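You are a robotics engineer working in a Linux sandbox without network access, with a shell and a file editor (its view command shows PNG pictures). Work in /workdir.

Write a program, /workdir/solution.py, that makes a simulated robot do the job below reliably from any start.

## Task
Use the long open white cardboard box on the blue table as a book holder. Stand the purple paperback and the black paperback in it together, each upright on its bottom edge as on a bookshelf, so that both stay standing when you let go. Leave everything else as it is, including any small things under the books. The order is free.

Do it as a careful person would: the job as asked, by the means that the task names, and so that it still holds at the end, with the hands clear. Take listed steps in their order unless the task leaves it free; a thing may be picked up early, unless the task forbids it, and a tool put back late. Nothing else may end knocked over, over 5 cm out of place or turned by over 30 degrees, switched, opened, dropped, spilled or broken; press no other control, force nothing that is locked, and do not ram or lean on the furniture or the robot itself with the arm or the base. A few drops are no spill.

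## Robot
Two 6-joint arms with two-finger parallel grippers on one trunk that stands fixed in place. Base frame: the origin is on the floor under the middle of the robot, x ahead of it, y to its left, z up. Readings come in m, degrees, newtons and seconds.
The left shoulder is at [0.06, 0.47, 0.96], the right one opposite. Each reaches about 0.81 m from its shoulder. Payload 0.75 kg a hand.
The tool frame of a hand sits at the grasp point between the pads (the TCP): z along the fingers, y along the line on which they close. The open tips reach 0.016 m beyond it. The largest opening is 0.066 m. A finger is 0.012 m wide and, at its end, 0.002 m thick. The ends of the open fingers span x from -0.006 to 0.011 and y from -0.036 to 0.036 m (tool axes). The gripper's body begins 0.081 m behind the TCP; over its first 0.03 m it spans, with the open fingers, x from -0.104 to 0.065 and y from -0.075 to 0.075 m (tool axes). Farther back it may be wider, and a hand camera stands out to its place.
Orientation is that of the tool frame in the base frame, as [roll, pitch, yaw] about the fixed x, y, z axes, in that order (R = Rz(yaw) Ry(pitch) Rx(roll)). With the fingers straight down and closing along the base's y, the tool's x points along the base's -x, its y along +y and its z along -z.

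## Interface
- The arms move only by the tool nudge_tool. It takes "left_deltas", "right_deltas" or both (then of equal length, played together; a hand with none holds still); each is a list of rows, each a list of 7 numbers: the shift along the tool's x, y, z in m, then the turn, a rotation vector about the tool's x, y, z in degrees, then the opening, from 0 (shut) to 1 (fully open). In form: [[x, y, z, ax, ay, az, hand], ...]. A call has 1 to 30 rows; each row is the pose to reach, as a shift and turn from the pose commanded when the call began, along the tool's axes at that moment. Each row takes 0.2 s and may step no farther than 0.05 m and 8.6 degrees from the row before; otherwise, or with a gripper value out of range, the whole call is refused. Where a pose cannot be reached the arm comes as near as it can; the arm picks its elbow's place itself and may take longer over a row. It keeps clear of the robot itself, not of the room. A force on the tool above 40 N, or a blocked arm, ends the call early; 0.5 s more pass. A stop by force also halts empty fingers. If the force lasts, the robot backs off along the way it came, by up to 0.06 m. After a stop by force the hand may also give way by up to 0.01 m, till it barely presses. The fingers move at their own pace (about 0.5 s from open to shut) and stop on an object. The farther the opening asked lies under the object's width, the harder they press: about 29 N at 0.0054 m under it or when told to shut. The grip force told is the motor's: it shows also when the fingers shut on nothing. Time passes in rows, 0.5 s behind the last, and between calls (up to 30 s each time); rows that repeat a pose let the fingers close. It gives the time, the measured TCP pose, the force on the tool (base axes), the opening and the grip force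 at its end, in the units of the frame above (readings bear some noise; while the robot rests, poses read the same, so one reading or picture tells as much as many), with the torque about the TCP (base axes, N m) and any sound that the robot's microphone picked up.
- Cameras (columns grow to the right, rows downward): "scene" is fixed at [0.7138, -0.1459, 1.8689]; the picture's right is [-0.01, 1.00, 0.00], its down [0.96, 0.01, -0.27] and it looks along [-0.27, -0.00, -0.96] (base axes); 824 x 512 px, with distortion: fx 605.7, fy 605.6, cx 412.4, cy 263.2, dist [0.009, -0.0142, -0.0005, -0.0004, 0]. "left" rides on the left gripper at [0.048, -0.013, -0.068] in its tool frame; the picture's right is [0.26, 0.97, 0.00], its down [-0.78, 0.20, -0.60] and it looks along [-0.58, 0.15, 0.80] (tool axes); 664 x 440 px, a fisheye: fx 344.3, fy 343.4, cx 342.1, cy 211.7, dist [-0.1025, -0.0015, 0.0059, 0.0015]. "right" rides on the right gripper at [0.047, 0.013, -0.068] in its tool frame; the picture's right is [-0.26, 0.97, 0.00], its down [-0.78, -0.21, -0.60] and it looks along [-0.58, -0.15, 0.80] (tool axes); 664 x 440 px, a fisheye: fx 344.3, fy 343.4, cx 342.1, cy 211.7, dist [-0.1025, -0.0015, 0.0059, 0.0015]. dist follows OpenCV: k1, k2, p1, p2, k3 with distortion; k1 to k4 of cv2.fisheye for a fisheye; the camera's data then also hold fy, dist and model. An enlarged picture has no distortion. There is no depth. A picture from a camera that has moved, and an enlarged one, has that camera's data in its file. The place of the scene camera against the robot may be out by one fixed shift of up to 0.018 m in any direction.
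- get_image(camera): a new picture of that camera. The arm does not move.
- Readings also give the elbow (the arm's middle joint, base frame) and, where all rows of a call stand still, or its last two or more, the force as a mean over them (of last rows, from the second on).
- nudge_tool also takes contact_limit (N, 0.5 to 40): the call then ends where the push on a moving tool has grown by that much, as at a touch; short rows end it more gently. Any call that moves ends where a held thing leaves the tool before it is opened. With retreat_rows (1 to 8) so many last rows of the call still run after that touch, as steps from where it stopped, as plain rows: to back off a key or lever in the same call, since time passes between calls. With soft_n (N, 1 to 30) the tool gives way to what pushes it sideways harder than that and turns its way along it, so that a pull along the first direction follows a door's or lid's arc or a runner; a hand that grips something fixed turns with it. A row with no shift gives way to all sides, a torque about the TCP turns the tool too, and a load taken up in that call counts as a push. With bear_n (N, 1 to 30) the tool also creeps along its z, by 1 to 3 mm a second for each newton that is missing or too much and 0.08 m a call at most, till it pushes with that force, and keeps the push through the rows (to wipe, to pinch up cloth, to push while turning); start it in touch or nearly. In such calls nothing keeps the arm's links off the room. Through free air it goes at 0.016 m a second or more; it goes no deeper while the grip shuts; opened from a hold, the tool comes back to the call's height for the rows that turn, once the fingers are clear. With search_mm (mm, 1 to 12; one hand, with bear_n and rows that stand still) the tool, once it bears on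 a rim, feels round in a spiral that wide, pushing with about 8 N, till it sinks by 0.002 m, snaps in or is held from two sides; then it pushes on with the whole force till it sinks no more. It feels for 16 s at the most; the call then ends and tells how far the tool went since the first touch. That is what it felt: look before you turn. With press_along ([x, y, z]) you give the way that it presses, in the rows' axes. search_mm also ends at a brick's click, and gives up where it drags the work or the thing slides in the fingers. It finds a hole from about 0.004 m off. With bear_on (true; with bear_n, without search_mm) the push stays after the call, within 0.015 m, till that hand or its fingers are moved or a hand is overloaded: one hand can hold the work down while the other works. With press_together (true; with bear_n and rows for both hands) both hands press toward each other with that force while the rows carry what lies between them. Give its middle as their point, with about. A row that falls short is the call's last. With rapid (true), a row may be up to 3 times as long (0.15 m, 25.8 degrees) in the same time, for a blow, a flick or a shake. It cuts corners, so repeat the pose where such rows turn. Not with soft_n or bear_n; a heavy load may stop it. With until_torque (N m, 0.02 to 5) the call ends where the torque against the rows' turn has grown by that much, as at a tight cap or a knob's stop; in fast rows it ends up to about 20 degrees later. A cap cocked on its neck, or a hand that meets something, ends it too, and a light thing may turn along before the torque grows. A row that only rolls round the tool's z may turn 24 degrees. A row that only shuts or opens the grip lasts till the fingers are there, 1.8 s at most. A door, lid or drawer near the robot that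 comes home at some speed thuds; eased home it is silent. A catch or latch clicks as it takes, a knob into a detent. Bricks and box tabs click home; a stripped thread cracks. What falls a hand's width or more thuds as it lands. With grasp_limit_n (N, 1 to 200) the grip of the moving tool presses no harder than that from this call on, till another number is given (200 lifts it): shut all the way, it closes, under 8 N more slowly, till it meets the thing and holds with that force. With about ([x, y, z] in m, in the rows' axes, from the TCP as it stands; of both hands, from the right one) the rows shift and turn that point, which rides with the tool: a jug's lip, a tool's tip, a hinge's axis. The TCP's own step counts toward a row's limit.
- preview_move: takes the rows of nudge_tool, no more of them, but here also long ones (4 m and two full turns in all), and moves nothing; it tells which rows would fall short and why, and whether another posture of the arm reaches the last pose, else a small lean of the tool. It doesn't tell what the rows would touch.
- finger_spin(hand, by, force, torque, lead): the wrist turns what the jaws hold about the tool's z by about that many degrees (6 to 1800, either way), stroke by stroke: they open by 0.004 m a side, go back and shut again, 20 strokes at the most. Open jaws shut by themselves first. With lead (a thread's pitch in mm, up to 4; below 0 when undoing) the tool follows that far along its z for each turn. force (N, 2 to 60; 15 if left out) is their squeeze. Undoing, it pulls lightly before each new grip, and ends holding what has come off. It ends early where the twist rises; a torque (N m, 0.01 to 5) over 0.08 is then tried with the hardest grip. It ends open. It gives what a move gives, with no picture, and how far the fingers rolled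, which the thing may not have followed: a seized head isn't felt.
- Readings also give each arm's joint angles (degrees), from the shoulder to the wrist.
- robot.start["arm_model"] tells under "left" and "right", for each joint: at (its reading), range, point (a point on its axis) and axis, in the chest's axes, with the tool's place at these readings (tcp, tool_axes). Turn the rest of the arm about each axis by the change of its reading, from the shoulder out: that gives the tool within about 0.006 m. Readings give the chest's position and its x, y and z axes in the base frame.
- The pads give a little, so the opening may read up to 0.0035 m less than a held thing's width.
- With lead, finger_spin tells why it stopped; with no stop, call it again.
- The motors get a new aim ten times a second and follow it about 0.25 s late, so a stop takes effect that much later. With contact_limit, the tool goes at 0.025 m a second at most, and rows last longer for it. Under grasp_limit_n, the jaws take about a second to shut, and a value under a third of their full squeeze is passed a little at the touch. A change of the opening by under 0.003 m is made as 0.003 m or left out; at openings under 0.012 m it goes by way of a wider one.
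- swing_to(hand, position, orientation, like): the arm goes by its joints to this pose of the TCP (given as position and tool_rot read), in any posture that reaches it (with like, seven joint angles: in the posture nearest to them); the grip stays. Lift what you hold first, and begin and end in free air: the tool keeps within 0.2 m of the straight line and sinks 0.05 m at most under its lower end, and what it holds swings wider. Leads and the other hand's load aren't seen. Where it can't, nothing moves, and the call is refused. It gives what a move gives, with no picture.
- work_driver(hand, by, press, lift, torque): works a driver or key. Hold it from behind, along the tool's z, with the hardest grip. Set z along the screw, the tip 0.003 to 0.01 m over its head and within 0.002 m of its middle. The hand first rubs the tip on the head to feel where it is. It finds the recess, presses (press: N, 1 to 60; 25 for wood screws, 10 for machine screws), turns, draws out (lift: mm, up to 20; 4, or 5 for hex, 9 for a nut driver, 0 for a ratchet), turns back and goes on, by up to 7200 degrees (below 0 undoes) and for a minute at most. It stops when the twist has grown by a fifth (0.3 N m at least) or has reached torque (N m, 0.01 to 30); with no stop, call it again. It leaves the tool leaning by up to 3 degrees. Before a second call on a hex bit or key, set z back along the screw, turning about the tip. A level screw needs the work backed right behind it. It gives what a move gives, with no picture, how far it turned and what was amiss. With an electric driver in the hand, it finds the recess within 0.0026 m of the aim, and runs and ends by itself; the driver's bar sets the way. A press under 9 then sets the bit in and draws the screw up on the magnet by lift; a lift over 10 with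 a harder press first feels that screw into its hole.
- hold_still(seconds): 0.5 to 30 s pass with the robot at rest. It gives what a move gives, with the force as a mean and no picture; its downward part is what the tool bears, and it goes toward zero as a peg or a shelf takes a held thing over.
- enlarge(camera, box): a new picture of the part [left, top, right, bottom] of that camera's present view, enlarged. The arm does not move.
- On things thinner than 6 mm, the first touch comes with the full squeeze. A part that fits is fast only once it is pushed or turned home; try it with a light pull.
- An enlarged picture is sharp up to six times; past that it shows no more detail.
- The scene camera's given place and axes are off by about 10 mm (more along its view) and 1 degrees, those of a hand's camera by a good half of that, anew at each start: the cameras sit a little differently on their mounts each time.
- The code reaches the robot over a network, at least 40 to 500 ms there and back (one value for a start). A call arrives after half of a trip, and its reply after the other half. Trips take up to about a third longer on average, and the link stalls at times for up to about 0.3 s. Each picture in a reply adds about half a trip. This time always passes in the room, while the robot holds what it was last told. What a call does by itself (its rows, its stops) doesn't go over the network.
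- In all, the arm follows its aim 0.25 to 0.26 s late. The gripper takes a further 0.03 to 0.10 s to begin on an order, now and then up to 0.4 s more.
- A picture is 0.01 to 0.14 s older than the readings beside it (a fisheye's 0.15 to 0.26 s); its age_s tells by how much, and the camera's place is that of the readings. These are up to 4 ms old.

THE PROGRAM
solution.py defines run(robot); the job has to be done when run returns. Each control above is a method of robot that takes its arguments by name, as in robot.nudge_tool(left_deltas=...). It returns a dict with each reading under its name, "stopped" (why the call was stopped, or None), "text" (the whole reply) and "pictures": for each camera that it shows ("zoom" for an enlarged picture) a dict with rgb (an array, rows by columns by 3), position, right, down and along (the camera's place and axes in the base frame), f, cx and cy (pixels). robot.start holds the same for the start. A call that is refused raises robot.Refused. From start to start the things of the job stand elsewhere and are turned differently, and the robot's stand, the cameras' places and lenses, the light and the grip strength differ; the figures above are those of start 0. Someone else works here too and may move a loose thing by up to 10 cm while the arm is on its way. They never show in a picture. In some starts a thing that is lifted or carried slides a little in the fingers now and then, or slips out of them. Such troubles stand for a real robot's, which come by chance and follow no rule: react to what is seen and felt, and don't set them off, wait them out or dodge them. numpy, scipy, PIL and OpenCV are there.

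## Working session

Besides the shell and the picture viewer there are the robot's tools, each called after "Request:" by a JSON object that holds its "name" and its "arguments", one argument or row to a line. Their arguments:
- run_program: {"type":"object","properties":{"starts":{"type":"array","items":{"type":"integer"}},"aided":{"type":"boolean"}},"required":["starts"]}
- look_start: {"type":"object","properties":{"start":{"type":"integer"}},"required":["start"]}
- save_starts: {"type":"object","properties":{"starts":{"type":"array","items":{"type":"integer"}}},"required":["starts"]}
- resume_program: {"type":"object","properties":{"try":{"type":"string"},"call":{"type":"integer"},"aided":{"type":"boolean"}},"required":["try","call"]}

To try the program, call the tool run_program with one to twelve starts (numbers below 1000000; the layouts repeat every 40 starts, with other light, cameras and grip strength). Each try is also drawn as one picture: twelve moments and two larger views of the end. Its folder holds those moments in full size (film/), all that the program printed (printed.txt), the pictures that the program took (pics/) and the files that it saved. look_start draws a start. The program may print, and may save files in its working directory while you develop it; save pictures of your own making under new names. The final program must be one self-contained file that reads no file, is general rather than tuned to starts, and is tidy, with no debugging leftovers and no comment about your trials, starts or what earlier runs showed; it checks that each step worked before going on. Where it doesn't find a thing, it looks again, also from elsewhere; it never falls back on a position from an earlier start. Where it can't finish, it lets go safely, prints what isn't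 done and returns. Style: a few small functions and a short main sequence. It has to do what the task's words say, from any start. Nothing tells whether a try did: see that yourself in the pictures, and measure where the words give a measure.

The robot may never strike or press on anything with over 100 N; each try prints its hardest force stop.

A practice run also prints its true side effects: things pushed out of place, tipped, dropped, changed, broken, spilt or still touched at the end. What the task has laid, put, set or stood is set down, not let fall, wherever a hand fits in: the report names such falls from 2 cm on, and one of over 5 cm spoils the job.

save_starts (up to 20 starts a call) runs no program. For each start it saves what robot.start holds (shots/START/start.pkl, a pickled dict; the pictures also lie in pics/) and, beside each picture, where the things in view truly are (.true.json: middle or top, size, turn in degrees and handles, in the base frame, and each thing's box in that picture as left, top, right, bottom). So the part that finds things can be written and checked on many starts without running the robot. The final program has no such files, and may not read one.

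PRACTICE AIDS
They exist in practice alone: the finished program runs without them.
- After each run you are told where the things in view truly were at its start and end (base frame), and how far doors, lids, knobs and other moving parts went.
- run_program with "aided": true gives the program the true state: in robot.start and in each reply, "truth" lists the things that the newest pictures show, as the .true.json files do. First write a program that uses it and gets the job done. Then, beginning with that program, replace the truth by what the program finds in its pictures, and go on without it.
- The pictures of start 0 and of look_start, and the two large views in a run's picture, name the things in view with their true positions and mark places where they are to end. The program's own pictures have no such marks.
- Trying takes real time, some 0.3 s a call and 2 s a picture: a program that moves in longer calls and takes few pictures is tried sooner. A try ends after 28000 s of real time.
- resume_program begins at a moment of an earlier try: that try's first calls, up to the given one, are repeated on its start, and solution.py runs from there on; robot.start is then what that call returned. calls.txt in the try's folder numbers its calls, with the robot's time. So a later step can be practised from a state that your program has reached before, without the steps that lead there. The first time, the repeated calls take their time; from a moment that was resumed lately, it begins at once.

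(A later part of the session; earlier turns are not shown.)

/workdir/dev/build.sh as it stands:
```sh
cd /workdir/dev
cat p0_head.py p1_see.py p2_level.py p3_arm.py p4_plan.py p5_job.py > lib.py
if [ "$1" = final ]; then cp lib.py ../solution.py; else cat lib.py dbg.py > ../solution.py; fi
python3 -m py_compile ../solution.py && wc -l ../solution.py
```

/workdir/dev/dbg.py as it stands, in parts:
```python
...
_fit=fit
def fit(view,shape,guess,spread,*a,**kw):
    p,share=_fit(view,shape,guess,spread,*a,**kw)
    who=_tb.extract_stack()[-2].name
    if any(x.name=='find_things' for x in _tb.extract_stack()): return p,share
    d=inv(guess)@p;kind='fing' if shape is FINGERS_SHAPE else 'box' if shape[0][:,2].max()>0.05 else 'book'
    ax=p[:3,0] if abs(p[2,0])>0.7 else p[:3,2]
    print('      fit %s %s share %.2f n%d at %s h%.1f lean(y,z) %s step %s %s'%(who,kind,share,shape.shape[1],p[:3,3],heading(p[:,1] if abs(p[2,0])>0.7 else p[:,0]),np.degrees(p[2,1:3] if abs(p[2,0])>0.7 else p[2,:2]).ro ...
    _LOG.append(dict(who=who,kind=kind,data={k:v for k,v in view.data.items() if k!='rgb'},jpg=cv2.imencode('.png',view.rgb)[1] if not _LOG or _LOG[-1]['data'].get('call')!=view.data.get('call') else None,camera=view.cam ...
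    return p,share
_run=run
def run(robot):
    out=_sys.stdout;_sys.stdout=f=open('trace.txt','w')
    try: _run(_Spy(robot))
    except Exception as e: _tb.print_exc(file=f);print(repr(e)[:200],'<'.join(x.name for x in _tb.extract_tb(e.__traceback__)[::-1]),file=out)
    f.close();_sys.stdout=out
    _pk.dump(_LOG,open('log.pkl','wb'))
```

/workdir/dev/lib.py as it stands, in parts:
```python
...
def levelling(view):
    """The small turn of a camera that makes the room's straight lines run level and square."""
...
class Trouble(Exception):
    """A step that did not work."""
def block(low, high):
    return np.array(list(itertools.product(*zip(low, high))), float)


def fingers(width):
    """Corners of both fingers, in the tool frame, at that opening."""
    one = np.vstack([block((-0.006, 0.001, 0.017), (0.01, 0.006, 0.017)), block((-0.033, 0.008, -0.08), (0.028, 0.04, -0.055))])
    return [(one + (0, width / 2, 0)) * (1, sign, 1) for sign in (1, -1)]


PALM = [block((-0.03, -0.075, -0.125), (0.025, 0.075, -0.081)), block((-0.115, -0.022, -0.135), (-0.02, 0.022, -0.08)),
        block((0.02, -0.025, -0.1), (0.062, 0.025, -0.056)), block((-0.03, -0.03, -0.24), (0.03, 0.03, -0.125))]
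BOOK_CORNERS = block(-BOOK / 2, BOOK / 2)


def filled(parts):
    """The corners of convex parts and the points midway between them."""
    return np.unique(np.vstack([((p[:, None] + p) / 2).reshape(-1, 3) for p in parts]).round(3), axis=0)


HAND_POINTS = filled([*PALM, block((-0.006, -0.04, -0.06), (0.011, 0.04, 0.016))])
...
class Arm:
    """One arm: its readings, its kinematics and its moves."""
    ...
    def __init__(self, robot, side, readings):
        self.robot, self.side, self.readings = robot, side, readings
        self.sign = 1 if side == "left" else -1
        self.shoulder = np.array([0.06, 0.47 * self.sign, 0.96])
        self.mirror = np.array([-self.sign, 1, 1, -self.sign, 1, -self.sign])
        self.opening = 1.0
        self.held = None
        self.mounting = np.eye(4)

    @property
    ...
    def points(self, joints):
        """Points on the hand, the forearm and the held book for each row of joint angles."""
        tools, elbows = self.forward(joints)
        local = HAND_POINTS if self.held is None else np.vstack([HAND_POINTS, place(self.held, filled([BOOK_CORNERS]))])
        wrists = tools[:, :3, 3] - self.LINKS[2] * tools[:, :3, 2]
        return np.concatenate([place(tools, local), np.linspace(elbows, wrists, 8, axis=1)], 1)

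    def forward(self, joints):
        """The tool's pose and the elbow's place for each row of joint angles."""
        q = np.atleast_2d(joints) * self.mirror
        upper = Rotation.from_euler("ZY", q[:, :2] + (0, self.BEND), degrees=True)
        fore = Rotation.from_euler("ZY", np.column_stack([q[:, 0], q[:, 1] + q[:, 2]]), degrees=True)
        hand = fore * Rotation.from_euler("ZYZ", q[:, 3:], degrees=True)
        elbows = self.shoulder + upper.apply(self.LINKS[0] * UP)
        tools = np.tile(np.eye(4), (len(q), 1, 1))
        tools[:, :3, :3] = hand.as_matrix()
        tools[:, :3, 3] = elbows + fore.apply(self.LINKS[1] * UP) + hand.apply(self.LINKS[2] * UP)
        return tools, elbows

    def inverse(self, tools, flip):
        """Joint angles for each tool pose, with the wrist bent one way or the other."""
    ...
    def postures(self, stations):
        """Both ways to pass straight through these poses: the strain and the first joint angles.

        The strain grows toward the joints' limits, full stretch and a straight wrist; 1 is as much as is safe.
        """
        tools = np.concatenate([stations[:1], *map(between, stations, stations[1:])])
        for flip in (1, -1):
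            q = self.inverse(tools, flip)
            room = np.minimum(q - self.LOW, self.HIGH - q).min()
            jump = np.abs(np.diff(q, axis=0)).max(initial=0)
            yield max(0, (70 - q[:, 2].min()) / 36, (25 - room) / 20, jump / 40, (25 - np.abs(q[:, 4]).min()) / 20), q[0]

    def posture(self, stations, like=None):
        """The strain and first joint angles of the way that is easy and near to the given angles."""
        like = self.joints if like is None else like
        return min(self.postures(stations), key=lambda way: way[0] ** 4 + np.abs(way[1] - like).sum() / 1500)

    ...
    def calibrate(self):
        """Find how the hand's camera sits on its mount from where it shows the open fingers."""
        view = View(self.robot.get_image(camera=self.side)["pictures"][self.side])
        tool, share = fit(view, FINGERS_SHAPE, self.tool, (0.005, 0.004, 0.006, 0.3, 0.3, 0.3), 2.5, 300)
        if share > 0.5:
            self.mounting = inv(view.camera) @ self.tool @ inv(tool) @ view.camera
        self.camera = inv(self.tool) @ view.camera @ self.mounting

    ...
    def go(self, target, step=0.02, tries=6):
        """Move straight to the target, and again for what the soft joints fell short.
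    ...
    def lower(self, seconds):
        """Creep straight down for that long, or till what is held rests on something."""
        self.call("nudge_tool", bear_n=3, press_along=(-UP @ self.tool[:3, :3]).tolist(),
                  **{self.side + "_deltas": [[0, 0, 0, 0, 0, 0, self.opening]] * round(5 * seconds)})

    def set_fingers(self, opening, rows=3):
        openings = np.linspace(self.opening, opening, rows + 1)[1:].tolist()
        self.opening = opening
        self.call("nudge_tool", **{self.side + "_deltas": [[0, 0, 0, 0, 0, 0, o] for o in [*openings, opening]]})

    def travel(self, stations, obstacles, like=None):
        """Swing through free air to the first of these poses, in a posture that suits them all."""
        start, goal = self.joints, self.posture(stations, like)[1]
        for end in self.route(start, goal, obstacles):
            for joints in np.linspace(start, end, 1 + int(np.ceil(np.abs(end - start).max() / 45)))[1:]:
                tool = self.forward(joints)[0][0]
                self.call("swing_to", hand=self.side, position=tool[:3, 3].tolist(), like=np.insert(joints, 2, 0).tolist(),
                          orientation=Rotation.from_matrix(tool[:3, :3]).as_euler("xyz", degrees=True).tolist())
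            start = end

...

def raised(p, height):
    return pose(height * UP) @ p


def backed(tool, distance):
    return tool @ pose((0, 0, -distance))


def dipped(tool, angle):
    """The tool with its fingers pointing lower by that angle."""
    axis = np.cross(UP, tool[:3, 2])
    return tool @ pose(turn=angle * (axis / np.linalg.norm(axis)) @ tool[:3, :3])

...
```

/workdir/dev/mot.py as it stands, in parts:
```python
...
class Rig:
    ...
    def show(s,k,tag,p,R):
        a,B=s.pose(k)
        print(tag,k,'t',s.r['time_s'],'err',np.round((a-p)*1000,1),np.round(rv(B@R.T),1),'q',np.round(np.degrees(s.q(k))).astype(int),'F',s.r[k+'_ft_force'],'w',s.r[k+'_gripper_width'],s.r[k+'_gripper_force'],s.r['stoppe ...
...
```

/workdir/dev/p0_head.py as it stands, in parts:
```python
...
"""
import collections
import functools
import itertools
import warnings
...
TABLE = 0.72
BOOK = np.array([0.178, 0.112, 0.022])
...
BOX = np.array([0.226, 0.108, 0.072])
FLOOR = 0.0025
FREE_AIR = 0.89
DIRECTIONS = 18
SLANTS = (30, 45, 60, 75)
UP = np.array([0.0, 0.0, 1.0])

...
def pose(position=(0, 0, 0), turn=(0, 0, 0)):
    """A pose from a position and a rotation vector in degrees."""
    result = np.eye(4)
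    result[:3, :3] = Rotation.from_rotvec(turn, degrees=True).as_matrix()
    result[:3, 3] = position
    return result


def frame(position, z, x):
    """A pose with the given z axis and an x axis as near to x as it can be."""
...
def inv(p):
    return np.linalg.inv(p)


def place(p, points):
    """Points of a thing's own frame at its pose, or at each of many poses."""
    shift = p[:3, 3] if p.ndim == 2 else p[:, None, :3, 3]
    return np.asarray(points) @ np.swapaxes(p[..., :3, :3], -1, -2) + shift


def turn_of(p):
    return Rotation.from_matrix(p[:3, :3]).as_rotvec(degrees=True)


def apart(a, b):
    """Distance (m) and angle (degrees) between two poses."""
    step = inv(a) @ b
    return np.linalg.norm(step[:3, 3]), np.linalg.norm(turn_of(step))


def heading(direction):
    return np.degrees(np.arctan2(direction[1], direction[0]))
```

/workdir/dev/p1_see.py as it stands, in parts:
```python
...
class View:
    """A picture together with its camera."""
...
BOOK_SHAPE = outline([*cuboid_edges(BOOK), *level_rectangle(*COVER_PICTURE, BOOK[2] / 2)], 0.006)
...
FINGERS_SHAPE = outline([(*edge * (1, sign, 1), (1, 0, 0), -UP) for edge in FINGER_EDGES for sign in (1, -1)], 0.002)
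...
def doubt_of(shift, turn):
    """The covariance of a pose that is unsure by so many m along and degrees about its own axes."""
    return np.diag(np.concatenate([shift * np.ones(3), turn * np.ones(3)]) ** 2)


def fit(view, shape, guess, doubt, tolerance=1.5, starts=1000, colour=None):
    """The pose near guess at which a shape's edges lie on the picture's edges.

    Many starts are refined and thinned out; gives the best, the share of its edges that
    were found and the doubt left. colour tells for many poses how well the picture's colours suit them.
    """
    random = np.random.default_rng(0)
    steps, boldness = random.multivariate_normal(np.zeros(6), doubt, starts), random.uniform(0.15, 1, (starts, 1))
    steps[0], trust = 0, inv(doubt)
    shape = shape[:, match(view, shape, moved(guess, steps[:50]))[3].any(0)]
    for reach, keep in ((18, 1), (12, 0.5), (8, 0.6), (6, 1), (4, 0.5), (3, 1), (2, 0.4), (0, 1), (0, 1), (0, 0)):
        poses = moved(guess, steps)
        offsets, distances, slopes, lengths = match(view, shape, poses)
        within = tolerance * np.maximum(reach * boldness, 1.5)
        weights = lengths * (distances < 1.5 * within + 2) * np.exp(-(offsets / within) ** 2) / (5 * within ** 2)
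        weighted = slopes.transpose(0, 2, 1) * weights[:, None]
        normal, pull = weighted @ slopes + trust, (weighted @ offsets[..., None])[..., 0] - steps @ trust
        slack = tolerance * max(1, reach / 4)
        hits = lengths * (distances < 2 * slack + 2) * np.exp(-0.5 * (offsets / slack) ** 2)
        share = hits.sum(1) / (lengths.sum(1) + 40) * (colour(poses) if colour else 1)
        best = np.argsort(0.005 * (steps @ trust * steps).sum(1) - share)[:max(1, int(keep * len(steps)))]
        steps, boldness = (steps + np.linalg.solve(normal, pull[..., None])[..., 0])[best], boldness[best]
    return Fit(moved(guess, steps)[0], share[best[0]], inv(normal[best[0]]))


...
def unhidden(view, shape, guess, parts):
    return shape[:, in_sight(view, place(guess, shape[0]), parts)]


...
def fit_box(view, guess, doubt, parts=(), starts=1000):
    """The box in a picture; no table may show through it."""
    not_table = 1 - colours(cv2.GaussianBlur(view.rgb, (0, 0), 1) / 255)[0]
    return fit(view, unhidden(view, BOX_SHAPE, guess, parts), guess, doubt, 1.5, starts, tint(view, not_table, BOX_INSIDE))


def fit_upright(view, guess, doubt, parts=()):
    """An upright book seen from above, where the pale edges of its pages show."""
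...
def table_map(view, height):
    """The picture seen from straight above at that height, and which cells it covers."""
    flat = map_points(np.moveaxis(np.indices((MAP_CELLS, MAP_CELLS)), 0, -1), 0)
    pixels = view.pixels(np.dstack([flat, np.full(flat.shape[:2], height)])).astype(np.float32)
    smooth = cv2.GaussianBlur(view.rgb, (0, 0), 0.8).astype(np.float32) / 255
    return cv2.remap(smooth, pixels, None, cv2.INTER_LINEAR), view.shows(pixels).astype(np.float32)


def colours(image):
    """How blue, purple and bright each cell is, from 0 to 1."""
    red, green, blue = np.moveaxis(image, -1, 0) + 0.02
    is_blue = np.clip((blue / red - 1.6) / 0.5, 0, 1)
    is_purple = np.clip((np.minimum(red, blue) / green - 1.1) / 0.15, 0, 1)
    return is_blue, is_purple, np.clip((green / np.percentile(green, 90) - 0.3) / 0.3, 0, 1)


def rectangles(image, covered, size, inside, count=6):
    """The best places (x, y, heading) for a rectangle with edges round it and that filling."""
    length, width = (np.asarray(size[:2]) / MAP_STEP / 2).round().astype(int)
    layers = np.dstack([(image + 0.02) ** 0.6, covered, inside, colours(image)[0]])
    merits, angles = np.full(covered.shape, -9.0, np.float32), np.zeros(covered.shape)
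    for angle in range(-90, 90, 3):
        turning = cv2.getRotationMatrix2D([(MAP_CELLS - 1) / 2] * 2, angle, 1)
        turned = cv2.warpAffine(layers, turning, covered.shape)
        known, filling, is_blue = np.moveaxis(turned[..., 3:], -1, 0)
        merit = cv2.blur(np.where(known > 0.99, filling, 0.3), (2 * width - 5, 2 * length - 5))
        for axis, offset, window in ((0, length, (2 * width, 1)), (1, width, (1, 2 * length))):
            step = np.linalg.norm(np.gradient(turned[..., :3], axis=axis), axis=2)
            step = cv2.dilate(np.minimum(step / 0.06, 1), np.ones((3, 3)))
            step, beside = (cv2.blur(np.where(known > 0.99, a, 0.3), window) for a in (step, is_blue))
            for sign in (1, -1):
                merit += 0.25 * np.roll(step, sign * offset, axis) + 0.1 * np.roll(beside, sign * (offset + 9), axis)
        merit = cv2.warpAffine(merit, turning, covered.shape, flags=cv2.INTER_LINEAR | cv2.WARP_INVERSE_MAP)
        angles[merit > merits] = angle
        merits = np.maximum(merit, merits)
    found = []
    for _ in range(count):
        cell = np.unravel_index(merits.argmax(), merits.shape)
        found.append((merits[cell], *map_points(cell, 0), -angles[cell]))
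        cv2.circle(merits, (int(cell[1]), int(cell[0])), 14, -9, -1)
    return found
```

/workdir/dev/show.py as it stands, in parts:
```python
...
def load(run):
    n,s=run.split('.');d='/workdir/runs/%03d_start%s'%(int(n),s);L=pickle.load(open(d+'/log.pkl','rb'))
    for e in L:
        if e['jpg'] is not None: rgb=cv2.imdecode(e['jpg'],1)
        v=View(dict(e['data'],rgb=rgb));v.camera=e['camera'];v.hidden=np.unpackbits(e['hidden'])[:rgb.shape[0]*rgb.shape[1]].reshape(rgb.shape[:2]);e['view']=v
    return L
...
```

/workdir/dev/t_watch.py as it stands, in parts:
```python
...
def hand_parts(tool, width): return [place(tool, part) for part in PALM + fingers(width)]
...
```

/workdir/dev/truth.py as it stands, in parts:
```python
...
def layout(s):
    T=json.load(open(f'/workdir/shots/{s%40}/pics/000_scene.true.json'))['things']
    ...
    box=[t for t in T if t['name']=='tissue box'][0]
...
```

View /workdir/view/a.png

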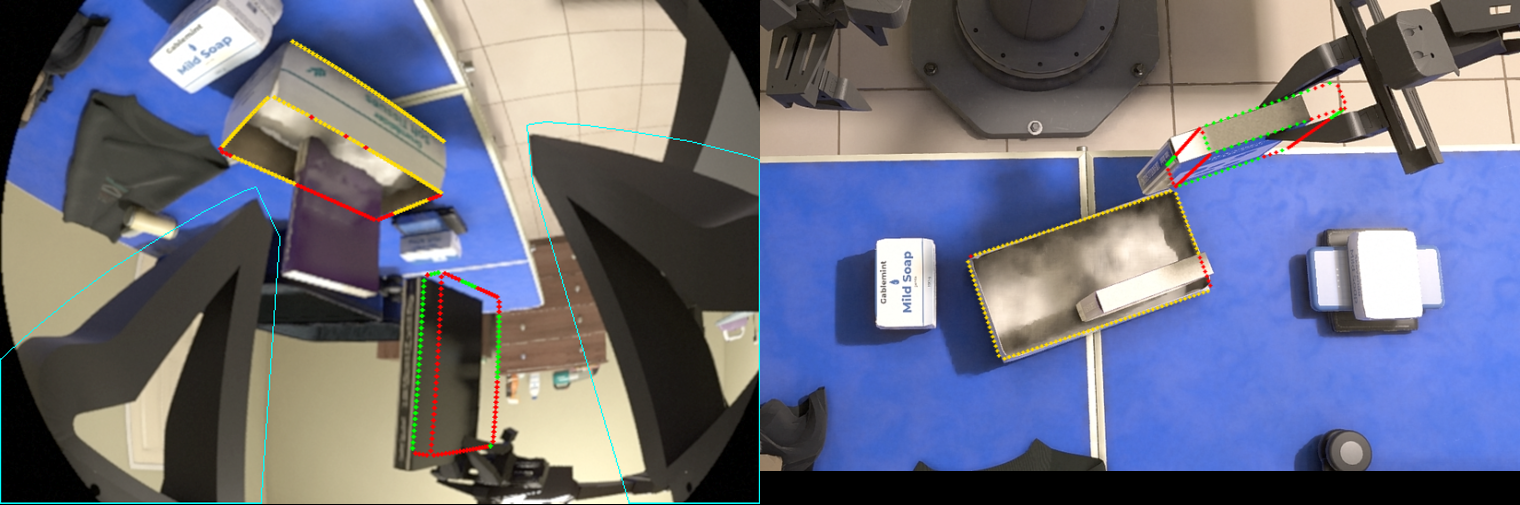

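```bash
cd /workdir/dev; cp p4_plan.py p4_old.py; cp p5_job.py p5_old.py
cat > p4_plan.py <<'EOF'


# ---------------------------------------------------------------- grips and plans

def grip(arm, slant):
    """The tool in a book's frame, slanting in over one top corner, with a finger on each cover."""
    cos, sin = np.cos(np.radians(slant)), np.sin(np.radians(slant))
    along = np.array([cos, -arm.sign * sin, 0])
    tips = np.array([0.026 - BOOK[0] / 2, 0.02 * arm.sign, 0])
    return frame(tips - 0.016 * along, along, (sin, arm.sign * cos, 0))


def dipped(tool, angle):
    """The tool with its fingers pointing lower by that angle."""
    axis = np.cross(UP, tool[:3, 2])
    return tool @ pose(turn=angle * (axis / np.linalg.norm(axis)) @ tool[:3, :3])


def overlooking(book, hold):
    """The tool's pose from which its camera shows the whole of a lying book."""
    tool = dipped(book @ hold @ pose(turn=(0, 20, 0)), 36)
    tool[:3, 3] = book[:3, 3] - tool[:3, :3] @ (-0.11, 0, 0.15) + 0.035 * UP
    return tool


def taking_stations(book, hold):
    """Tool poses for a lying book: above it, looking at its corner, before it, round it, and lifted."""
    tool = raised(dipped(book @ hold, 5), 0.007)
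    looking = raised(tool @ pose((0.03, 0, -0.085)), 0.05)
    return [raised(looking, 0.06), looking, tool @ pose((0.012, 0, -0.055)), tool, raised(tool, 0.17)]


def standing_at(box, along, across, way, arm):
    """An upright book in the box, for an arm that reaches in along way times the box's x."""
    return box @ frame((along, across, FLOOR + BOOK[0] / 2), (0, way * arm.sign, 0), -UP)


def placing_stations(goal, hold):
    """Tool poses for standing a book: short of the box, over it, in it, drawn back and up."""
    tool = goal @ hold
    back = -tool[:3, 2] * (1, 1, 0) / np.linalg.norm(tool[:2, 2])
    away = backed(tool, 0.08)
    return [pose(0.09 * back + 0.21 * UP) @ tool, raised(tool, 0.105), tool, away, pose(0.04 * back + 0.09 * UP) @ away]


def watching(arm, target, azimuth):
    """The tool's pose from which its camera looks at the target from that side, slightly downward."""
    along = pose(turn=(0, 0, azimuth))[:3, :3] @ (0.33, 0, -0.12)
    return frame(target - along, along, np.cross(UP, along)) @ inv(arm.camera)


def viewpoint(watcher, holder, goal, standing):
    """The pose from which the free hand best sees a book go to its goal."""
    target, stations = goal[:3, 3] + 0.07 * UP, placing_stations(goal, inv(holder.held))
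    flip = np.sign(holder.posture(stations)[1][4])
    busy = cKDTree(holder.points(holder.inverse(np.array(stations), flip)).reshape(-1, 3))

    def cost(azimuth):
        strain, joints = watcher.posture([watching(watcher, target, azimuth)], np.zeros(6))
        crowding = max(0, 0.12 - busy.query(watcher.points(joints)[0])[0].min())
        slant = abs((azimuth - heading(stations[0][:3, 2]) + 180) % 360 - 180)
        behind = sum(np.cos(np.radians(azimuth - heading(goal[:3, 3] - book[:3, 3]))) > 0.3 for book in standing)
        return strain ** 4 + 30 * crowding + min(abs(slant - 50) + 10, abs(slant - 140)) / 100 + 0.3 * behind

    return watching(watcher, target, min(range(-180, 180, 10), key=lambda a: cost(a) + RANDOM.uniform(0, 0.05)))


Move = collections.namedtuple("Move", "cost joints arm slant slot")
Plan = collections.namedtuple("Plan", "cost take stand")


def slots_beside(other=None):
    """Places (along, across, way) in the box, beside the book that stands there at (along, across) if any.

    The second book stays nearer to its hand than the first, so that the fingers have room to open.
    """
    if other is None:
        return list(itertools.product((-0.018, 0, 0.018), (LANE, -LANE), (1, -1)))
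    across = np.clip(other[1] - np.sign(other[1]) * 2 * LANE, -LANE - 0.004, LANE + 0.004)
    return [(other[0] - STAGGER * way, across, way) for way in (1, -1) if abs(other[0] - STAGGER * way) < 0.045]


def ways_to_take(arms, book, solids):
    for arm, slant in itertools.product(arms, SLANTS):
        stations = taking_stations(book, grip(arm, slant))
        hand = place(np.array(stations), HAND_POINTS)
        blocked = any((Delaunay(solid).find_simplex(hand) >= 0).any() for solid in solids)
        for strain, joints in arm.postures(stations):
            yield Move(strain ** 4 + 3 * blocked + abs(slant - 55) / 300, joints, arm, slant, None)


def ways_to_stand(arms, box, slots):
    for arm, slant, slot in itertools.product(arms, SLANTS, slots):
        for strain, joints in arm.postures(placing_stations(standing_at(box, *slot, arm), grip(arm, slant))):
            yield Move(strain ** 4 + (slot[0] / 0.09) ** 2 + abs(slant - 55) / 300, joints, arm, slant, slot)


def best_plan(takes, stands):
    """The easiest pair of a way to take a book and a way to stand it, with a handover if need be."""
    def cost(take, stand):
        if take.arm is stand.arm:
            return np.abs(take.joints - stand.joints).sum() / 1500 + 99 * (take.slant != stand.slant)
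        return 1 + abs(take.joints[3]) / 1500 + 99 * (min(take.slant, stand.slant) < 45 or take.slant + stand.slant < 105)

    return min((Plan(take.cost + stand.cost + cost(take, stand), take, stand) for take, stand in itertools.product(takes, stands)),
               key=lambda plan: plan.cost)


def first_of_two(arms, box, takes):
    """Which book to stand first, and how, so that the other is easy as well."""
    options = []
    for slot in slots_beside():
        now, later = (list(ways_to_stand(arms, box, slots)) for slots in ([slot], slots_beside(slot)))
        for one, other in itertools.permutations(takes):
            first, second = best_plan(takes[one], now), best_plan(takes[other], later)
            hiding = place(inv(box), second.stand.arm.shoulder * (1, -1, 1))[1] * slot[1] > 0
            options.append((first.cost + second.cost + 0.2 * hiding, one, first))
    return min(options, key=lambda option: option[0])[1:]
EOF
cat > p5_job.py <<'EOF'


# ---------------------------------------------------------------- looking

class Overhead:
    """The fixed camera above the table."""

    def __init__(self, robot):
        self.robot, self.whole = robot, View(robot.get_image(camera="scene")["pictures"]["scene"])
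        self.correction = pose()
        self.correction[:3, :3] = levelling(self.whole)

    def view(self, points=None):
        """A new picture: the whole scene, or enlarged round the given points."""
        if points is None:
            view = View(self.robot.get_image(camera="scene")["pictures"]["scene"])
        else:
            pixels, size = self.whole.pixels(points), self.whole.rgb.shape[1::-1]
            box = np.clip([pixels.min(0) - 35, pixels.max(0) + 35], 0, size).astype(int)
            view = View(self.robot.enlarge(camera="scene", box=box.ravel().tolist())["pictures"]["zoom"])
        view.camera[:3, :3] = self.correction[:3, :3] @ view.camera[:3, :3]
        view.camera[:3, 3] += self.correction[:3, 3]
        return view


ON_TABLE = doubt_of(np.array([0.008, 0.008, 0.012]), np.array([0.3, 0.3, 3]))
FILLINGS = {"box": lambda blue, purple, bright: (1 - blue) * (1 - purple) * (0.5 + 0.5 * bright),
            "purple": lambda blue, purple, bright: 0.4 * (1 - blue) + purple,
            "black": lambda blue, purple, bright: (1 - blue) * (1 - purple)}


def candidates(view, name, size, height):
    image, covered = table_map(view, height)
    return rectangles(image, covered, size, FILLINGS[name](*colours(image)))


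def find_box(view, last=None):
    """The box anywhere on the table, its x axis much as it was last seen, or None."""
    guesses = [pose((x, y, TABLE), (0, 0, angle)) for _, x, y, angle in candidates(view, "box", BOX, TABLE + BOX[2] / 2)[:4]]
    box = max((fit_box(view, guess, ON_TABLE, starts=500) for guess in guesses + [last] * (last is not None)),
              key=lambda found: found.share)
    way = 1 if last is None else np.sign(last[:3, 0] @ box.pose[:3, 0])
    return frame(box.pose[:3, 3], UP, way * box.pose[:3, 0]) if box.share > 0.35 else None


def find_book(view, name, box):
    """A book that lies cover up anywhere but in the box, or None."""
    places = [p for p in candidates(view, name, BOOK, TABLE + 0.08) if np.hypot(*(box[:2, 3] - p[1:3])) > 0.1][:3]
    fits = [(fit(view, BOOK_SHAPE, pose((x, y, TABLE + 0.08), (0, 0, angle + flip)), ON_TABLE, 1.0, 200), merit)
            for merit, x, y, angle in places for flip in (0, 180)]
    book = max(fits, key=lambda found: found[0].share + found[1])[0]
    return frame(book.pose[:3, 3], UP, book.pose[:3, 0]) if book.share > 0.45 else None


def see_close(arm, guess, shift, turn):
    """A book's pose as the arm's own camera sees it."""
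    book = fit(arm.view(), BOOK_SHAPE, guess, doubt_of(shift, turn), 2.5, 500 + int(1.5e5 * shift))
    if book.share < 0.62:
        raise Trouble(f"the {arm.side} hand's camera does not show the book where it should be")
    return book.pose


class Watch:
    """Two views of the box and what goes into it: from above, and from the side by the free hand."""

    MISMATCH = doubt_of(np.array([0.002, 0.007, 0.007]), 0.4)

    def __init__(self, overhead, arm, box, standing, parts):
        self.overhead, self.arm = overhead, arm
        self.region = place(box, block((-0.2, -0.08, 0), (0.2, 0.08, 0.38)))
        books = [place(box @ book, BOOK_CORNERS) for book in standing]
        above = fit_box(overhead.view(self.region), box, doubt_of(np.array([0.012, 0.012, 0.002]), np.array([0.2, 0.2, 4])),
                        books + parts)
        self.box = frame(above.pose[:3, 3], UP, above.pose[:3, 0])
        self.books = [place(self.box @ book, BOOK_CORNERS) for book in standing]
        view = arm.view()
        beside = fit_box(view, self.box, doubt_of(0.02, 3), self.books, 2500)
        if above.share < 0.35 or beside.share < 0.5:
            raise Trouble("the box is not where it was")
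        self.camera, self.box_seen = self.box @ inv(beside.pose) @ view.camera, beside.pose

    def see(self, guess, shift, turn, hold=None):
        """The pose of a book over or in the box; hold is the tool in its frame while it is held."""
        side, top = self.arm.view(), self.overhead.view(self.region)
        self.check_box(side, guess)
        side.camera, doubt = self.camera, doubt_of(shift, turn)

        def hiding(book):
            return [*self.books, place(self.box, BOX_CORNERS), *([] if hold is None else hand_parts(book @ hold, BOOK[2]))]

        def both(start, doubt):
            shape = unhidden(side, BOOK_SHAPE, start, hiding(start))
            beside = fit(side, shape, start, doubt, 1.5, 500 + int(1e5 * shift))
            return beside, fit_upright(top, beside.pose, beside.doubt + self.MISMATCH, hiding(beside.pose))

        hint = fit_upright(top, guess, doubt, hiding(guess))
        beside, above = max(both(guess, doubt), both(hint.pose, hint.doubt + self.MISMATCH + doubt / 4),
                            key=lambda fits: fits[0].share + fits[1].share)
        if beside.share < 0.5:
            raise Trouble("the book is not to be seen at the box")
        if above.share < 0.3:
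            return beside.pose
        self.camera = pose(above.pose[:3, 3] - beside.pose[:3, 3]) @ self.camera
        return above.pose

    def check_box(self, side, book):
        as_seen = self.box_seen @ inv(self.box)
        parts = [place(as_seen, part) for part in [*self.books, place(book, BOOK_CORNERS)]]
        if fit_box(side, self.box_seen, doubt_of(0.0015, 0.3), parts, 30).share < 0.4:
            raise Trouble("the box has moved")


def lean(book):
    """By how many degrees an upright book leans toward one of its covers."""
    return abs(np.degrees(np.arcsin(book[2, 2])))


# ---------------------------------------------------------------- the steps

class Job:
    """What is known of the table, and the steps that change it."""

    def __init__(self, robot):
        readings = dict(robot.start)
        self.robot, self.arms = robot, [Arm(robot, side, readings) for side in ("left", "right")]
        self.overhead, self.box = None, None
        self.lying, self.standing = {}, {}

    def other(self, arm):
        return self.arms[arm is self.arms[0]]

    def holders(self):
        return [arm for arm in self.arms if arm.load]

    def travel(self, arm, stations, like=None):
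        """Swing an arm to the first station, clear of the other arm and the standing books."""
        books = [place(self.box @ book, filled([BOOK_CORNERS])) for book in self.standing.values()]
        arm.travel(stations, np.vstack([self.other(arm).points(self.other(arm).joints)[0], *books]), like)

    def park(self, arm):
        self.travel(arm, [frame((0.5 if arm.load else 0.3, 0.56 * arm.sign, 1.12), -UP, (-1, 0, 0))])

    def search(self, find, what):
        """Look for a thing from above, then again, then with the camera of each free hand."""
        for arm in [None, None, *(arm for arm in self.arms if not arm.load)]:
            if arm:
                self.travel(arm, [frame((0.42, 0.2 * arm.sign, 1.25), (0.3, -0.2 * arm.sign, -1), (0, -1, 0)) @ inv(arm.camera)])
            found = find(arm.view() if arm else self.overhead.view())
            if arm:
                self.park(arm)
            if found is not None:
                return found
        raise Trouble(f"{what} is not to be seen")

    def survey(self):
        """With both hands out of the way, find the box and each book that no hand holds."""
        for arm in sorted(self.arms, key=lambda arm: arm.load is not None):
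            self.park(arm)
            if arm.camera is None:
                arm.calibrate()
        self.overhead = self.overhead or Overhead(self.robot)
        box = self.search(lambda view: find_box(view, self.box), "the box")
        self.overhead.correction[2, 3] += TABLE - box[2, 3]
        self.box, self.lying = raised(box, TABLE - box[2, 3]), {}
        if self.standing:
            self.check_standing()
        for name in {*NAMES} - {*self.standing} - {arm.load for arm in self.arms}:
            self.lying[name] = self.search(lambda view: find_book(view, name, self.box), f"the {name} book")

    def check_standing(self):
        """Keep as standing only the books whose tops still show where they were left."""
        books = {name: self.box @ book for name, book in self.standing.items()}
        view = self.overhead.view(place(self.box, BOX_CORNERS * (1, 1, 2.6)))
        for name, book in books.items():
            parts = [place(self.box, BOX_CORNERS), *(place(b, BOOK_CORNERS) for b in books.values() if b is not book)]
            seen = fit_upright(view, book, doubt_of(np.array([0.003, 0.008, 0.004]), np.array([2, 0.3, 0.3])), parts)
            if seen.share < 0.3:
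                del self.standing[name]

    def plan(self):
        """The next book and the way to bring it into the box."""
        solids = [place(self.box, BOX_CORNERS * 1.15), *(place(self.box @ b, BOOK_CORNERS * 1.5) for b in self.standing.values())]
        takes = {name: list(ways_to_take(self.arms, book, solids)) for name, book in self.lying.items()}
        for arm in self.holders():
            takes = {arm.load: [Move(0, np.zeros(6), arm, arm.slant, None)]}
        if len(takes) == 2:
            return first_of_two(self.arms, self.box, takes)
        name, = takes
        slots = slots_beside(*(book[:2, 3] for book in self.standing.values()))
        return name, best_plan(takes[name], ways_to_stand(self.arms, self.box, slots))

    def grasp(self, name, book, move):
        """Find a level book with the hand's camera and shut the fingers on its top corner."""
        arm, hold = move.arm, grip(move.arm, move.slant)
        like = arm.posture(taking_stations(book, hold), move.joints)[1]
        self.travel(arm, [overlooking(book, hold)], like)
        book = see_close(arm, book, 0.025, 4)
        self.travel(arm, taking_stations(book, hold), like)
        for station, shift, turn in ((1, 0.013, 3), (2, 0.005, 1.5), (3, 0.004, 1)):
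            arm.go(taking_stations(book, hold)[station], 0.015, 3)
            book = see_close(arm, book, shift, turn)
        if apart(arm.tool, taking_stations(book, hold)[3])[0] > 0.004:
            arm.go(taking_stations(book, hold)[3], 0.01, 3)
        arm.load, arm.slant, arm.held = name, move.slant, inv(hold)
        arm.set_fingers(0.0, 5)
        arm.check_grip()

    def take(self, name, move):
        self.grasp(name, self.lying[name], move)
        move.arm.go(raised(move.arm.tool, 0.17), tries=1)
        move.arm.check_grip()

    def hand_over(self, giver, move):
        """Hold the book level between the arms, where the other hand takes its second top corner."""
        book = pose((0.55, 0, 1.03))
        tool = book @ inv(giver.held)
        self.travel(giver, [tool, backed(tool, 0.08)])
        giver.go(tool, tries=3)
        self.grasp(giver.load, book, move)
        giver.let_go()
        move.arm.check_grip()
        self.park(giver)

    def stand(self, move):
        """Bring the held book over its place, lower it till it rests, let go and see that it stands."""
        arm, name, hold = move.arm, move.arm.load, grip(move.arm, move.slant)
        goal = standing_at(self.box, *move.slot, arm)
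        self.travel(arm, placing_stations(goal, hold))
        arm.go(placing_stations(goal, hold)[0], tries=2)
        standing = list(self.standing.values())
        self.travel(self.other(arm), [viewpoint(self.other(arm), arm, goal, [self.box @ book for book in standing])])
        watch = Watch(self.overhead, self.other(arm), self.box, standing, arm.parts())
        self.box = watch.box
        goal = standing_at(self.box, *move.slot, arm)
        lower_in(arm, watch, goal, hold)
        stations = placing_stations(goal, inv(arm.held))
        arm.let_go()
        arm.go(stations[4], tries=1)
        book = watch.see(goal, 0.008, 2.5)
        if lean(book) > 4:
            raise Trouble(f"the {name} book does not stand upright")
        self.standing[name] = inv(self.box) @ book

    def draw_back(self):
        """After a step that failed: keep a book that is still held, and get both hands up and clear."""
        for arm in self.holders():
            arm.set_fingers(0.0, 2)
        holder = min((arm for arm in self.holders() if arm.grips()), key=lambda arm: arm.since, default=None)
        for arm in sorted(self.arms, key=lambda arm: arm is holder):
            if arm is not holder:
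                arm.let_go()
            arm.go(raised(arm.tool, np.clip(1.08 - arm.tool[2, 3], 0.01, 0.2)), tries=1)


def lower_in(arm, watch, goal, hold):
    """Steer the held book, by what the watch sees, until it rests upright at its goal."""
    def measure(shift=0.008, turn=2.5):
        arm.check_grip()
        book = watch.see(arm.tool @ arm.held, shift, turn, hold)
        arm.held = inv(arm.tool) @ book
        return book

    def steer(target, near, tries):
        for _ in range(tries):
            arm.go(target @ inv(arm.held), 0.015, 3)
            off = inv(target) @ measure()
            if np.all(np.abs(off[:3, 3]) < near) and np.linalg.norm(turn_of(off)) < 2.5:
                return
        if np.any(np.abs(off[:3, 3]) > 2 * np.array(near)):
            raise Trouble("the book cannot be brought over its place")

    measure(0.02, 4)
    short, over = (station @ inv(hold) for station in placing_stations(goal, hold)[:2])
    steer(short, (0.02, 0.02, 0.01), 3)
    steer(over, (0.012, 0.007, 0.005), 4)
    arm.lower(4.4)
    for _ in range(3):
        book = measure()
        if book[2, 3] - goal[2, 3] > 0.06:
            raise Trouble("the book has caught on the box")
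        if lean(book) > 2 or np.any(np.abs((inv(goal) @ book)[1:3, 3]) > (0.012, 0.005)):
            steer(raised(goal, 0.022), (0.02, 0.012, 0.005), 2)
        arm.lower(4)
        book = measure()
        if book[2, 3] - goal[2, 3] < 0.016 and lean(book) < 3.5:
            return
    raise Trouble("the book does not come to rest upright")


def run(robot):
    warnings.simplefilter("ignore")
    job = Job(robot)
    for _ in range(ROUNDS):
        try:
            job.survey()
            if len(job.standing) == len(NAMES):
                print("Both books stand in the box.")
                return
            name, plan = job.plan()
            if not job.holders():
                job.take(name, plan.take)
            if plan.stand.arm is not plan.take.arm:
                job.hand_over(plan.take.arm, plan.stand)
            job.stand(plan.stand)
        except Trouble as trouble:
            print(f"Trouble: {trouble}.")
            with contextlib.suppress(Trouble):
                job.draw_back()
    print("Not done:", ", ".join(f"the {name} book does not stand in the box" for name in NAMES if name not in job.standing))
EOF
python3 - <<'EOF'
s=open('p0_head.py').read()
s=s.replace("import collections\n","import collections\nimport contextlib\n")
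s=s.replace("FREE_AIR =","LANE, STAGGER = 0.025, 0.035\nFREE_AIR =").replace("UP = np.array","NAMES = (\"purple\", \"black\")\nROUNDS = 6\nRANDOM = np.random.default_rng(0)\nUP = np.array")
s=s.rstrip('\n')+'''


def raised(p, height):
    return pose(height * UP) @ p


def backed(tool, distance):
    return tool @ pose((0, 0, -distance))


'''
open('p0_head.py','w').write(s)
s=open('p1_see.py').read()
s=s.replace("def rectangles(image, covered, size, inside, count=6):","def rectangles(image, covered, size, inside, count=12):")
open('p1_see.py','w').write(s)
s=open('p3_arm.py').read()
s=s.replace("BOOK_CORNERS = block(-BOOK / 2, BOOK / 2)\n","BOOK_CORNERS = block(-BOOK / 2, BOOK / 2)\nBOX_CORNERS = block(BOX * (-0.5, -0.5, 0), BOX * (0.5, 0.5, 1))\n\n\ndef hand_parts(tool, width):\n    return [place(tool, part) for part in PALM + fingers(width)]\n")
s=s.replace('''        self.opening = 1.0
        self.held = None
        self.mounting = np.eye(4)
''','''        self.opening, self.mounting, self.camera = 1.0, np.eye(4), None
        self.load, self.slant, self.held, self.since = None, None, None, 0
''')
s=s.replace("local = HAND_POINTS if self.held is None else np.vstack([HAND_POINTS, place(self.held, filled([BOOK_CORNERS]))])","local = np.vstack([HAND_POINTS, place(self.held, filled([BOOK_CORNERS]))]) if self.load else HAND_POINTS")
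s=s.replace('''    def forward(self''','''    def parts(self):
        """The hand, the forearm and the held book as convex parts."""
        forearm = self.points(self.joints)[0, -8:, None] + block((-0.04,) * 3, (0.04,) * 3)
        book = [place(self.tool @ self.held, BOOK_CORNERS)] if self.load else []
        return [*hand_parts(self.tool, self.width), forearm.reshape(-1, 3), *book]

    def forward(self''')
s=s.replace("(70 - q[:, 2].min()) / 36","(75 - q[:, 2].min()) / 36")
s=s.replace("tool, share = fit(view, FINGERS_SHAPE, self.tool, (0.005, 0.004, 0.006, 0.3, 0.3, 0.3), 2.5, 300)","tool, share, _ = fit(view, FINGERS_SHAPE, self.tool, doubt_of(0.005, 0.3), 2.5)")
s=s.replace('''    def travel(self''','''    def grips(self):
        return abs(self.width - BOOK[2]) < 0.005

    def check_grip(self):
        if not self.grips():
            raise Trouble(f"the {self.side} hand does not hold the book")

    def let_go(self):
        """Open the fingers slowly and draw them back along themselves."""
        self.set_fingers(max(self.opening, 0.8), 8)
        self.load = None
        self.go(backed(self.tool, 0.08), 0.01, 1)
        self.set_fingers(1.0, 1)

    def travel(self''')
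s=s.replace('''        random = np.random.default_rng(0)
        noise = random.normal''','''        noise = RANDOM.normal''')
s=s.replace('''        start, goal = self.joints, self.posture(stations, like)[1]
''','''        start, goal = self.joints, self.posture(stations, like)[1]
        if np.abs(goal - start).max() < 5:
            return
''')
open('p3_arm.py','w').write(s)
s=open('p5_job.py').read()
s=s.replace("arm.load, arm.slant, arm.held = name, move.slant, inv(hold)","arm.load, arm.slant, arm.held, arm.since = name, move.slant, inv(hold), arm.readings[\"time_s\"]")
open('p5_job.py','w').write(s)
s=open('dbg.py').read()
s=s.replace('''    p,share=_fit(view,shape,guess,spread,*a,**kw)
    who=_tb.extract_stack()[-2].name
    if any(x.name=='find_things' for x in _tb.extract_stack()): return p,share
''','''    res=_fit(view,shape,guess,spread,*a,**kw);p,share=res[:2]
    st=[x.name for x in _tb.extract_stack()];who='<'.join(st[-2:-4:-1])
    if 'find_box' in st or 'find_book' in st or (who=='fit_box<check_box' and share>0.55): return res
''').replace("    return p,share\n_run=run","    return res\n_run=run").replace("args=a,kw={k:v for k,v in kw.items() if k!='colour'},","")
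s=s.replace("_run=run\n",'''def _wrap(owner,name,show):
    f=getattr(owner,name)
    def g(*a,**kw):
        r=f(*a,**kw);show(r,*a);return r
    setattr(owner,name,g)
_wrap(Job,'plan',lambda r,job:print('PLAN',r[0],r[1].take.arm.side,r[1].take.slant,r[1].stand.arm.side,r[1].stand.slant,np.array(r[1].stand.slot),round(r[1].cost,2)))
_wrap(Job,'survey',lambda r,job:print('SURVEY box',job.box[:3,3],round(heading(job.box[:,0])),{k:(v[:3,3],round(heading(v[:,0]))) for k,v in job.lying.items()},{k:v[:3,3] for k,v in job.standing.items()}))
def _seen(r,w,*a):
    T=_ST['truth'] or [];tb=[t for t in T if t['name']=='tissue box'];est=inv(w.box)@r;msg=''
    if tb: _ST['tb']=tb[0]
    bs=[t for t in T if t['name']=='paperback']
    if bs and 'tb' in _ST:
        tbox=pose((*_ST['tb']['centre'][:2],0.72),(0,0,_ST['tb']['yaw']))
        if tbox[:3,0]@w.box[:3,0]<0: tbox=tbox@pose(turn=(0,0,180))
        t=min(bs,key=lambda t:np.linalg.norm(place(inv(tbox),np.array(t['centre']))-est[:3,3]))
        msg='err %s true tilt %d foot %.0f'%(((est[:3,3]-place(inv(tbox),np.array(t['centre'])))*1000).round(),t['tilt'],(t['foot_top_z'][0]-.723)*1000)
    print('SEEN #%d at %s lean %s %s'%(_ST['n'],(est[:3,3]*1000).round(),np.degrees(est[2,1:3]).round(1),msg))
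_wrap(Watch,'see',_seen)
_draw=Job.draw_back
def _d(job):
    print('TROUBLE #%d'%_ST['n'],_sys.exc_info()[1]);print('TROUBLE #%d'%_ST['n'],str(_sys.exc_info()[1])[:130],'<'.join(x.name for x in _tb.extract_tb(_sys.exc_info()[2])[:0:-1]),file=_ST['out']);job.robot.get_image(camera='scene');_draw(job)
Job.draw_back=_d
_run=run
''').replace("out=_sys.stdout;","out=_ST['out']=_sys.stdout;")
s=s.replace("    f.close();","    f.close();print(open('trace.txt').read().split('\\n')[-2][:100],file=out);")
open('dbg.py','w').write(s)
EOF
sh build.sh; cat > t_find.py <<'EOF'
from lib import *
import lib,sys
from truth import *; import pickle,time
from multiprocessing import Pool
np.set_printoptions(suppress=True,linewidth=200,precision=3)
S=[];_f=lib.fit
def spy(*a,**k):
    r=_f(*a,**k);S.append(round(float(r.share),2));return r
lib.fit=spy
def job(s):
    d=pickle.load(open(f'../shots/{s}/start.pkl','rb'));v=View(d['pictures']['scene']);T=layout(s);t0=time.time()
    v.camera[:3,:3]=levelling(v)@v.camera[:3,:3]
    S.clear();box=find_box(v);sb=sorted(S)[::-1]
    if box is None: return '%d no box %s'%(s,sb)
    v.camera[2,3]+=TABLE-box[2,3];box=raised(box,TABLE-box[2,3]);B={};sh=[]
    for n in NAMES:
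        S.clear();B[n]=find_book(v,n,box);sh.append((max(S[:2]),min(S[:2]),max(S[2:])))
        if B[n] is None: return '%d no %s %s'%(s,n,S)
    e=[(B['purple'][:3,3]-T[0]['centre']),B['black'][:3,3]-T[1]['centre'],box[:3,3]-[*T[2]['centre'][:2],0.72]]
    bad=max(np.abs(e[1]-e[2]).max(),np.abs(e[0]-e[2]).max())>0.013 or max(abs(heading(B[n][:,0])+6) for n in NAMES)>4
    arms=[Arm(None,side,d) for side in ('left','right')];solids=[place(box,BOX_CORNERS*1.15)]
    takes={n:list(ways_to_take(arms,B[n],solids)) for n in NAMES};name,p=first_of_two(arms,box,takes)
    q=best_plan(takes[NAMES[name=='purple']],ways_to_stand(arms,box,slots_beside(p.stand.slot)))
    pl=lambda p:'%s%d %s%d %d %.2f'%(p.take.arm.side[0],p.take.slant,p.stand.arm.side[0],p.stand.slant,p.stand.slot[0]*p.stand.slot[2]*1000,p.cost)
    return '%d %s box %s %s | %s %s, %s  %.0fs'%(s,'BAD %s'%np.round(np.array(e)*1000).tolist() if bad else '',sb[:2],sh,name[0],pl(p),pl(q),time.time()-t0)
if __name__=='__main__':
    print('\n'.join(Pool(2).map(job,range(int(sys.argv[1]),int(sys.argv[2])),1)))
EOF
OMP_NUM_THREADS=1 OPENBLAS_NUM_THREADS=1 python3 t_find.py 0 40
```

```text
1096 ../solution.py
0  box [0.76, 0.66] [(0.8, 0.56, 0.24), (0.58, 0.57, 0.35)] | b l60 l60 -18 0.29, r75 r75 -17 0.40  4s
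1 BAD [[5.0, 12.0, 1.0], [4.0, 11.0, -3.0], [4.0, 10.0, 0.0]] box [0.7, 0.38] [(0.73, 0.5, 0.5), (0.56, 0.56, 0.46)] | p r45 l60 18 1.11, l75 l75 -17 26.43  4s
2  box [0.8, 0.67] [(0.77, 0.53, 0.47), (0.7, 0.53, 0.64)] | p r45 l75 0 1.22, l60 l60 -35 0.46  4s
3  box [0.73, 0.56] [(0.77, 0.55, 0.4), (0.71, 0.59, 0.31)] | b l60 r75 0 1.18, r60 r60 -35 0.41  4s
4  box [0.83, 0.25] [(0.77, 0.56, 0.5), (0.79, 0.58, 0.4)] | p r60 r60 -18 0.32, l60 l60 -17 0.28  4s
5  box [0.8, 0.49] [(0.75, 0.56, 0.75), (0.64, 0.58, 0.43)] | b l45 l45 18 0.37, r60 l45 -17 1.21  4s
6  box [0.87, 0.46] [(0.88, 0.64, 0.71), (0.71, 0.56, 0.34)] | p r60 r60 18 0.31, l75 l75 -17 0.46  4s
7  box [0.87, 0.45] [(0.88, 0.62, 0.61), (0.73, 0.62, 0.4)] | b l60 r60 18 1.13, r60 r60 -17 0.30  4s
8  box [0.83, 0.67] [(0.86, 0.65, 0.59), (0.87, 0.57, 0.61)] | b l45 l45 0 0.37, r60 l45 -35 1.28  5s
9  box [0.72, 0.46] [(0.86, 0.65, 0.6), (0.47, 0.46, 0.84)] | p r60 l75 18 1.23, l60 l60 -17 0.35  5s
10  box [0.82, 0.58] [(0.79, 0.54, 0.39), (0.72, 0.54, 0.28)] | b l45 l45 18 0.36, r60 l45 -17 1.14  4s
11  box [0.86, 0.44] [(0.84, 0.61, 0.57), (0.84, 0.56, 0.53)] | b l60 r60 18 1.13, r60 r60 -17 0.31  4s
12  box [0.86, 0.61] [(0.87, 0.62, 0.56), (0.83, 0.61, 0.39)] | p r60 l60 18 1.12, l60 l60 -17 0.30  4s
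13  box [0.7, 0.34] [(0.78, 0.51, 0.52), (0.66, 0.57, 0.36)] | b l60 l60 -18 0.28, r60 r60 -17 0.30  4s
14 BAD [[13.0, 2.0, 5.0], [12.0, 5.0, -4.0], [15.0, 3.0, 0.0]] box [0.78, 0.44] [(0.8, 0.56, 0.53), (0.57, 0.57, 0.33)] | p r60 r60 0 0.35, l75 r75 -35 27.40  4s
15  box [0.7, 0.59] [(0.8, 0.56, 0.54), (0.64, 0.58, 0.42)] | p r60 l60 18 1.14, l60 l60 -17 0.30  4s
16 BAD [[8.0, -10.0, 7.0], [6.0, -9.0, 0.0], [7.0, -7.0, 0.0]] box [0.71, 0.42] [(0.78, 0.61, 0.57), (0.53, 0.52, 0.3)] | p r45 r45 18 0.37, l75 r45 -17 29.20  4s
17  box [0.85, 0.72] [(0.68, 0.56, 0.22), (0.88, 0.62, 0.52)] | p r75 r75 0 0.33, l60 r75 -35 1.80  4s
18  box [0.83, 0.3] [(0.71, 0.56, 0.35), (0.69, 0.56, 0.33)] | p r75 r75 18 0.55, l60 l60 -17 0.37  4s
19  box [0.83, 0.37] [(0.9, 0.68, 0.65), (0.68, 0.62, 0.43)] | b l75 l75 18 0.89, r60 r60 -17 0.32  4s
20  box [0.78, 0.46] [(0.8, 0.57, 0.56), (0.58, 0.54, 0.42)] | b l45 l45 18 0.38, r60 l45 -17 1.16  4s
21  box [0.8, 0.32] [(0.8, 0.56, 0.63), (0.63, 0.59, 0.8)] | b l45 l45 0 0.50, r60 l45 -35 1.26  4s
22 BAD [[20.0, -11.0, 3.0], [18.0, -9.0, -6.0], [22.0, -11.0, 0.0]] box [0.82, 0.63] [(0.83, 0.62, 0.58), (0.57, 0.56, 0.29)] | p r60 r60 0 0.34, l75 l75 -35 28.50  4s
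23 BAD [[3.0, 0.0, -1.0], [3.0, 2.0, -4.0], [2.0, 1.0, 0.0]] box [0.73, 0.36] [(0.72, 0.49, 0.51), (0.58, 0.56, 0.5)] | b l75 r45 18 28.00, r75 r75 -17 0.39  4s
24  box [0.67, 0.54] [(0.81, 0.61, 0.58), (0.66, 0.56, 0.33)] | p r60 l60 18 1.12, l60 l60 -17 0.31  4s
25  box [0.83, 0.52] [(0.84, 0.62, 0.63), (0.61, 0.53, 0.54)] | b l75 l75 18 0.45, r60 r60 -17 0.31  4s
26  box [0.8, 0.37] [(0.8, 0.56, 0.53), (0.67, 0.6, 0.45)] | p r75 r75 18 0.68, l60 r75 -17 1.39  4s
27  box [0.83, 0.77] [(0.76, 0.55, 0.39), (0.7, 0.57, 0.39)] | p r60 l60 18 1.11, l60 l60 -17 0.31  4s
28  box [0.87, 0.45] [(0.81, 0.58, 0.61), (0.51, 0.51, 0.46)] | p r60 r60 0 0.31, l60 l60 -35 0.51  4s
29  box [0.81, 0.55] [(0.83, 0.64, 0.27), (0.69, 0.6, 0.39)] | b l60 r60 18 1.13, r60 r60 -17 0.31  4s
30  box [0.77, 0.44] [(0.73, 0.56, 0.33), (0.6, 0.43, 0.39)] | p r60 l60 18 1.15, l60 l60 -17 0.32  4s
31  box [0.77, 0.4] [(0.82, 0.53, 0.73), (0.73, 0.53, 0.36)] | b l60 l60 -18 0.29, r75 r75 -17 0.40  4s
32  box [0.77, 0.31] [(0.76, 0.54, 0.49), (0.75, 0.54, 0.53)] | p r45 l75 0 1.41, l75 l75 -35 1.59  4s
33 BAD [[-4.0, -23.0, 6.0], [-6.0, -25.0, -3.0], [-8.0, -28.0, 0.0]] box [0.77, 0.51] [(0.8, 0.65, 0.55), (0.52, 0.51, 0.22)] | p r60 l60 18 1.11, l75 l75 -17 28.20  4s
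34  box [0.84, 0.42] [(0.87, 0.64, 0.64), (0.68, 0.55, 0.38)] | p r60 r60 18 0.32, l60 r45 -17 1.14  4s
35  box [0.85, 0.58] [(0.85, 0.61, 0.66), (0.66, 0.57, 0.52)] | p r75 r75 18 0.38, l60 r75 -17 1.28  4s
36  box [0.67, 0.41] [(0.81, 0.5, 0.25), (0.71, 0.57, 0.39)] | b l60 r60 18 1.16, r75 r75 -17 0.36  4s
37  box [0.71, 0.46] [(0.89, 0.61, 0.72), (0.72, 0.56, 0.4)] | b l60 r60 18 1.13, r60 r60 -17 0.29  4s
38  box [0.79, 0.39] [(0.83, 0.63, 0.54), (0.76, 0.56, 0.39)] | b l60 r60 18 1.13, r60 r60 -17 0.31  4s
39  box [0.72, 0.46] [(0.82, 0.61, 0.57), (0.66, 0.55, 0.52)] | p r45 l75 0 1.27, l60 l60 -35 0.42  4s
```

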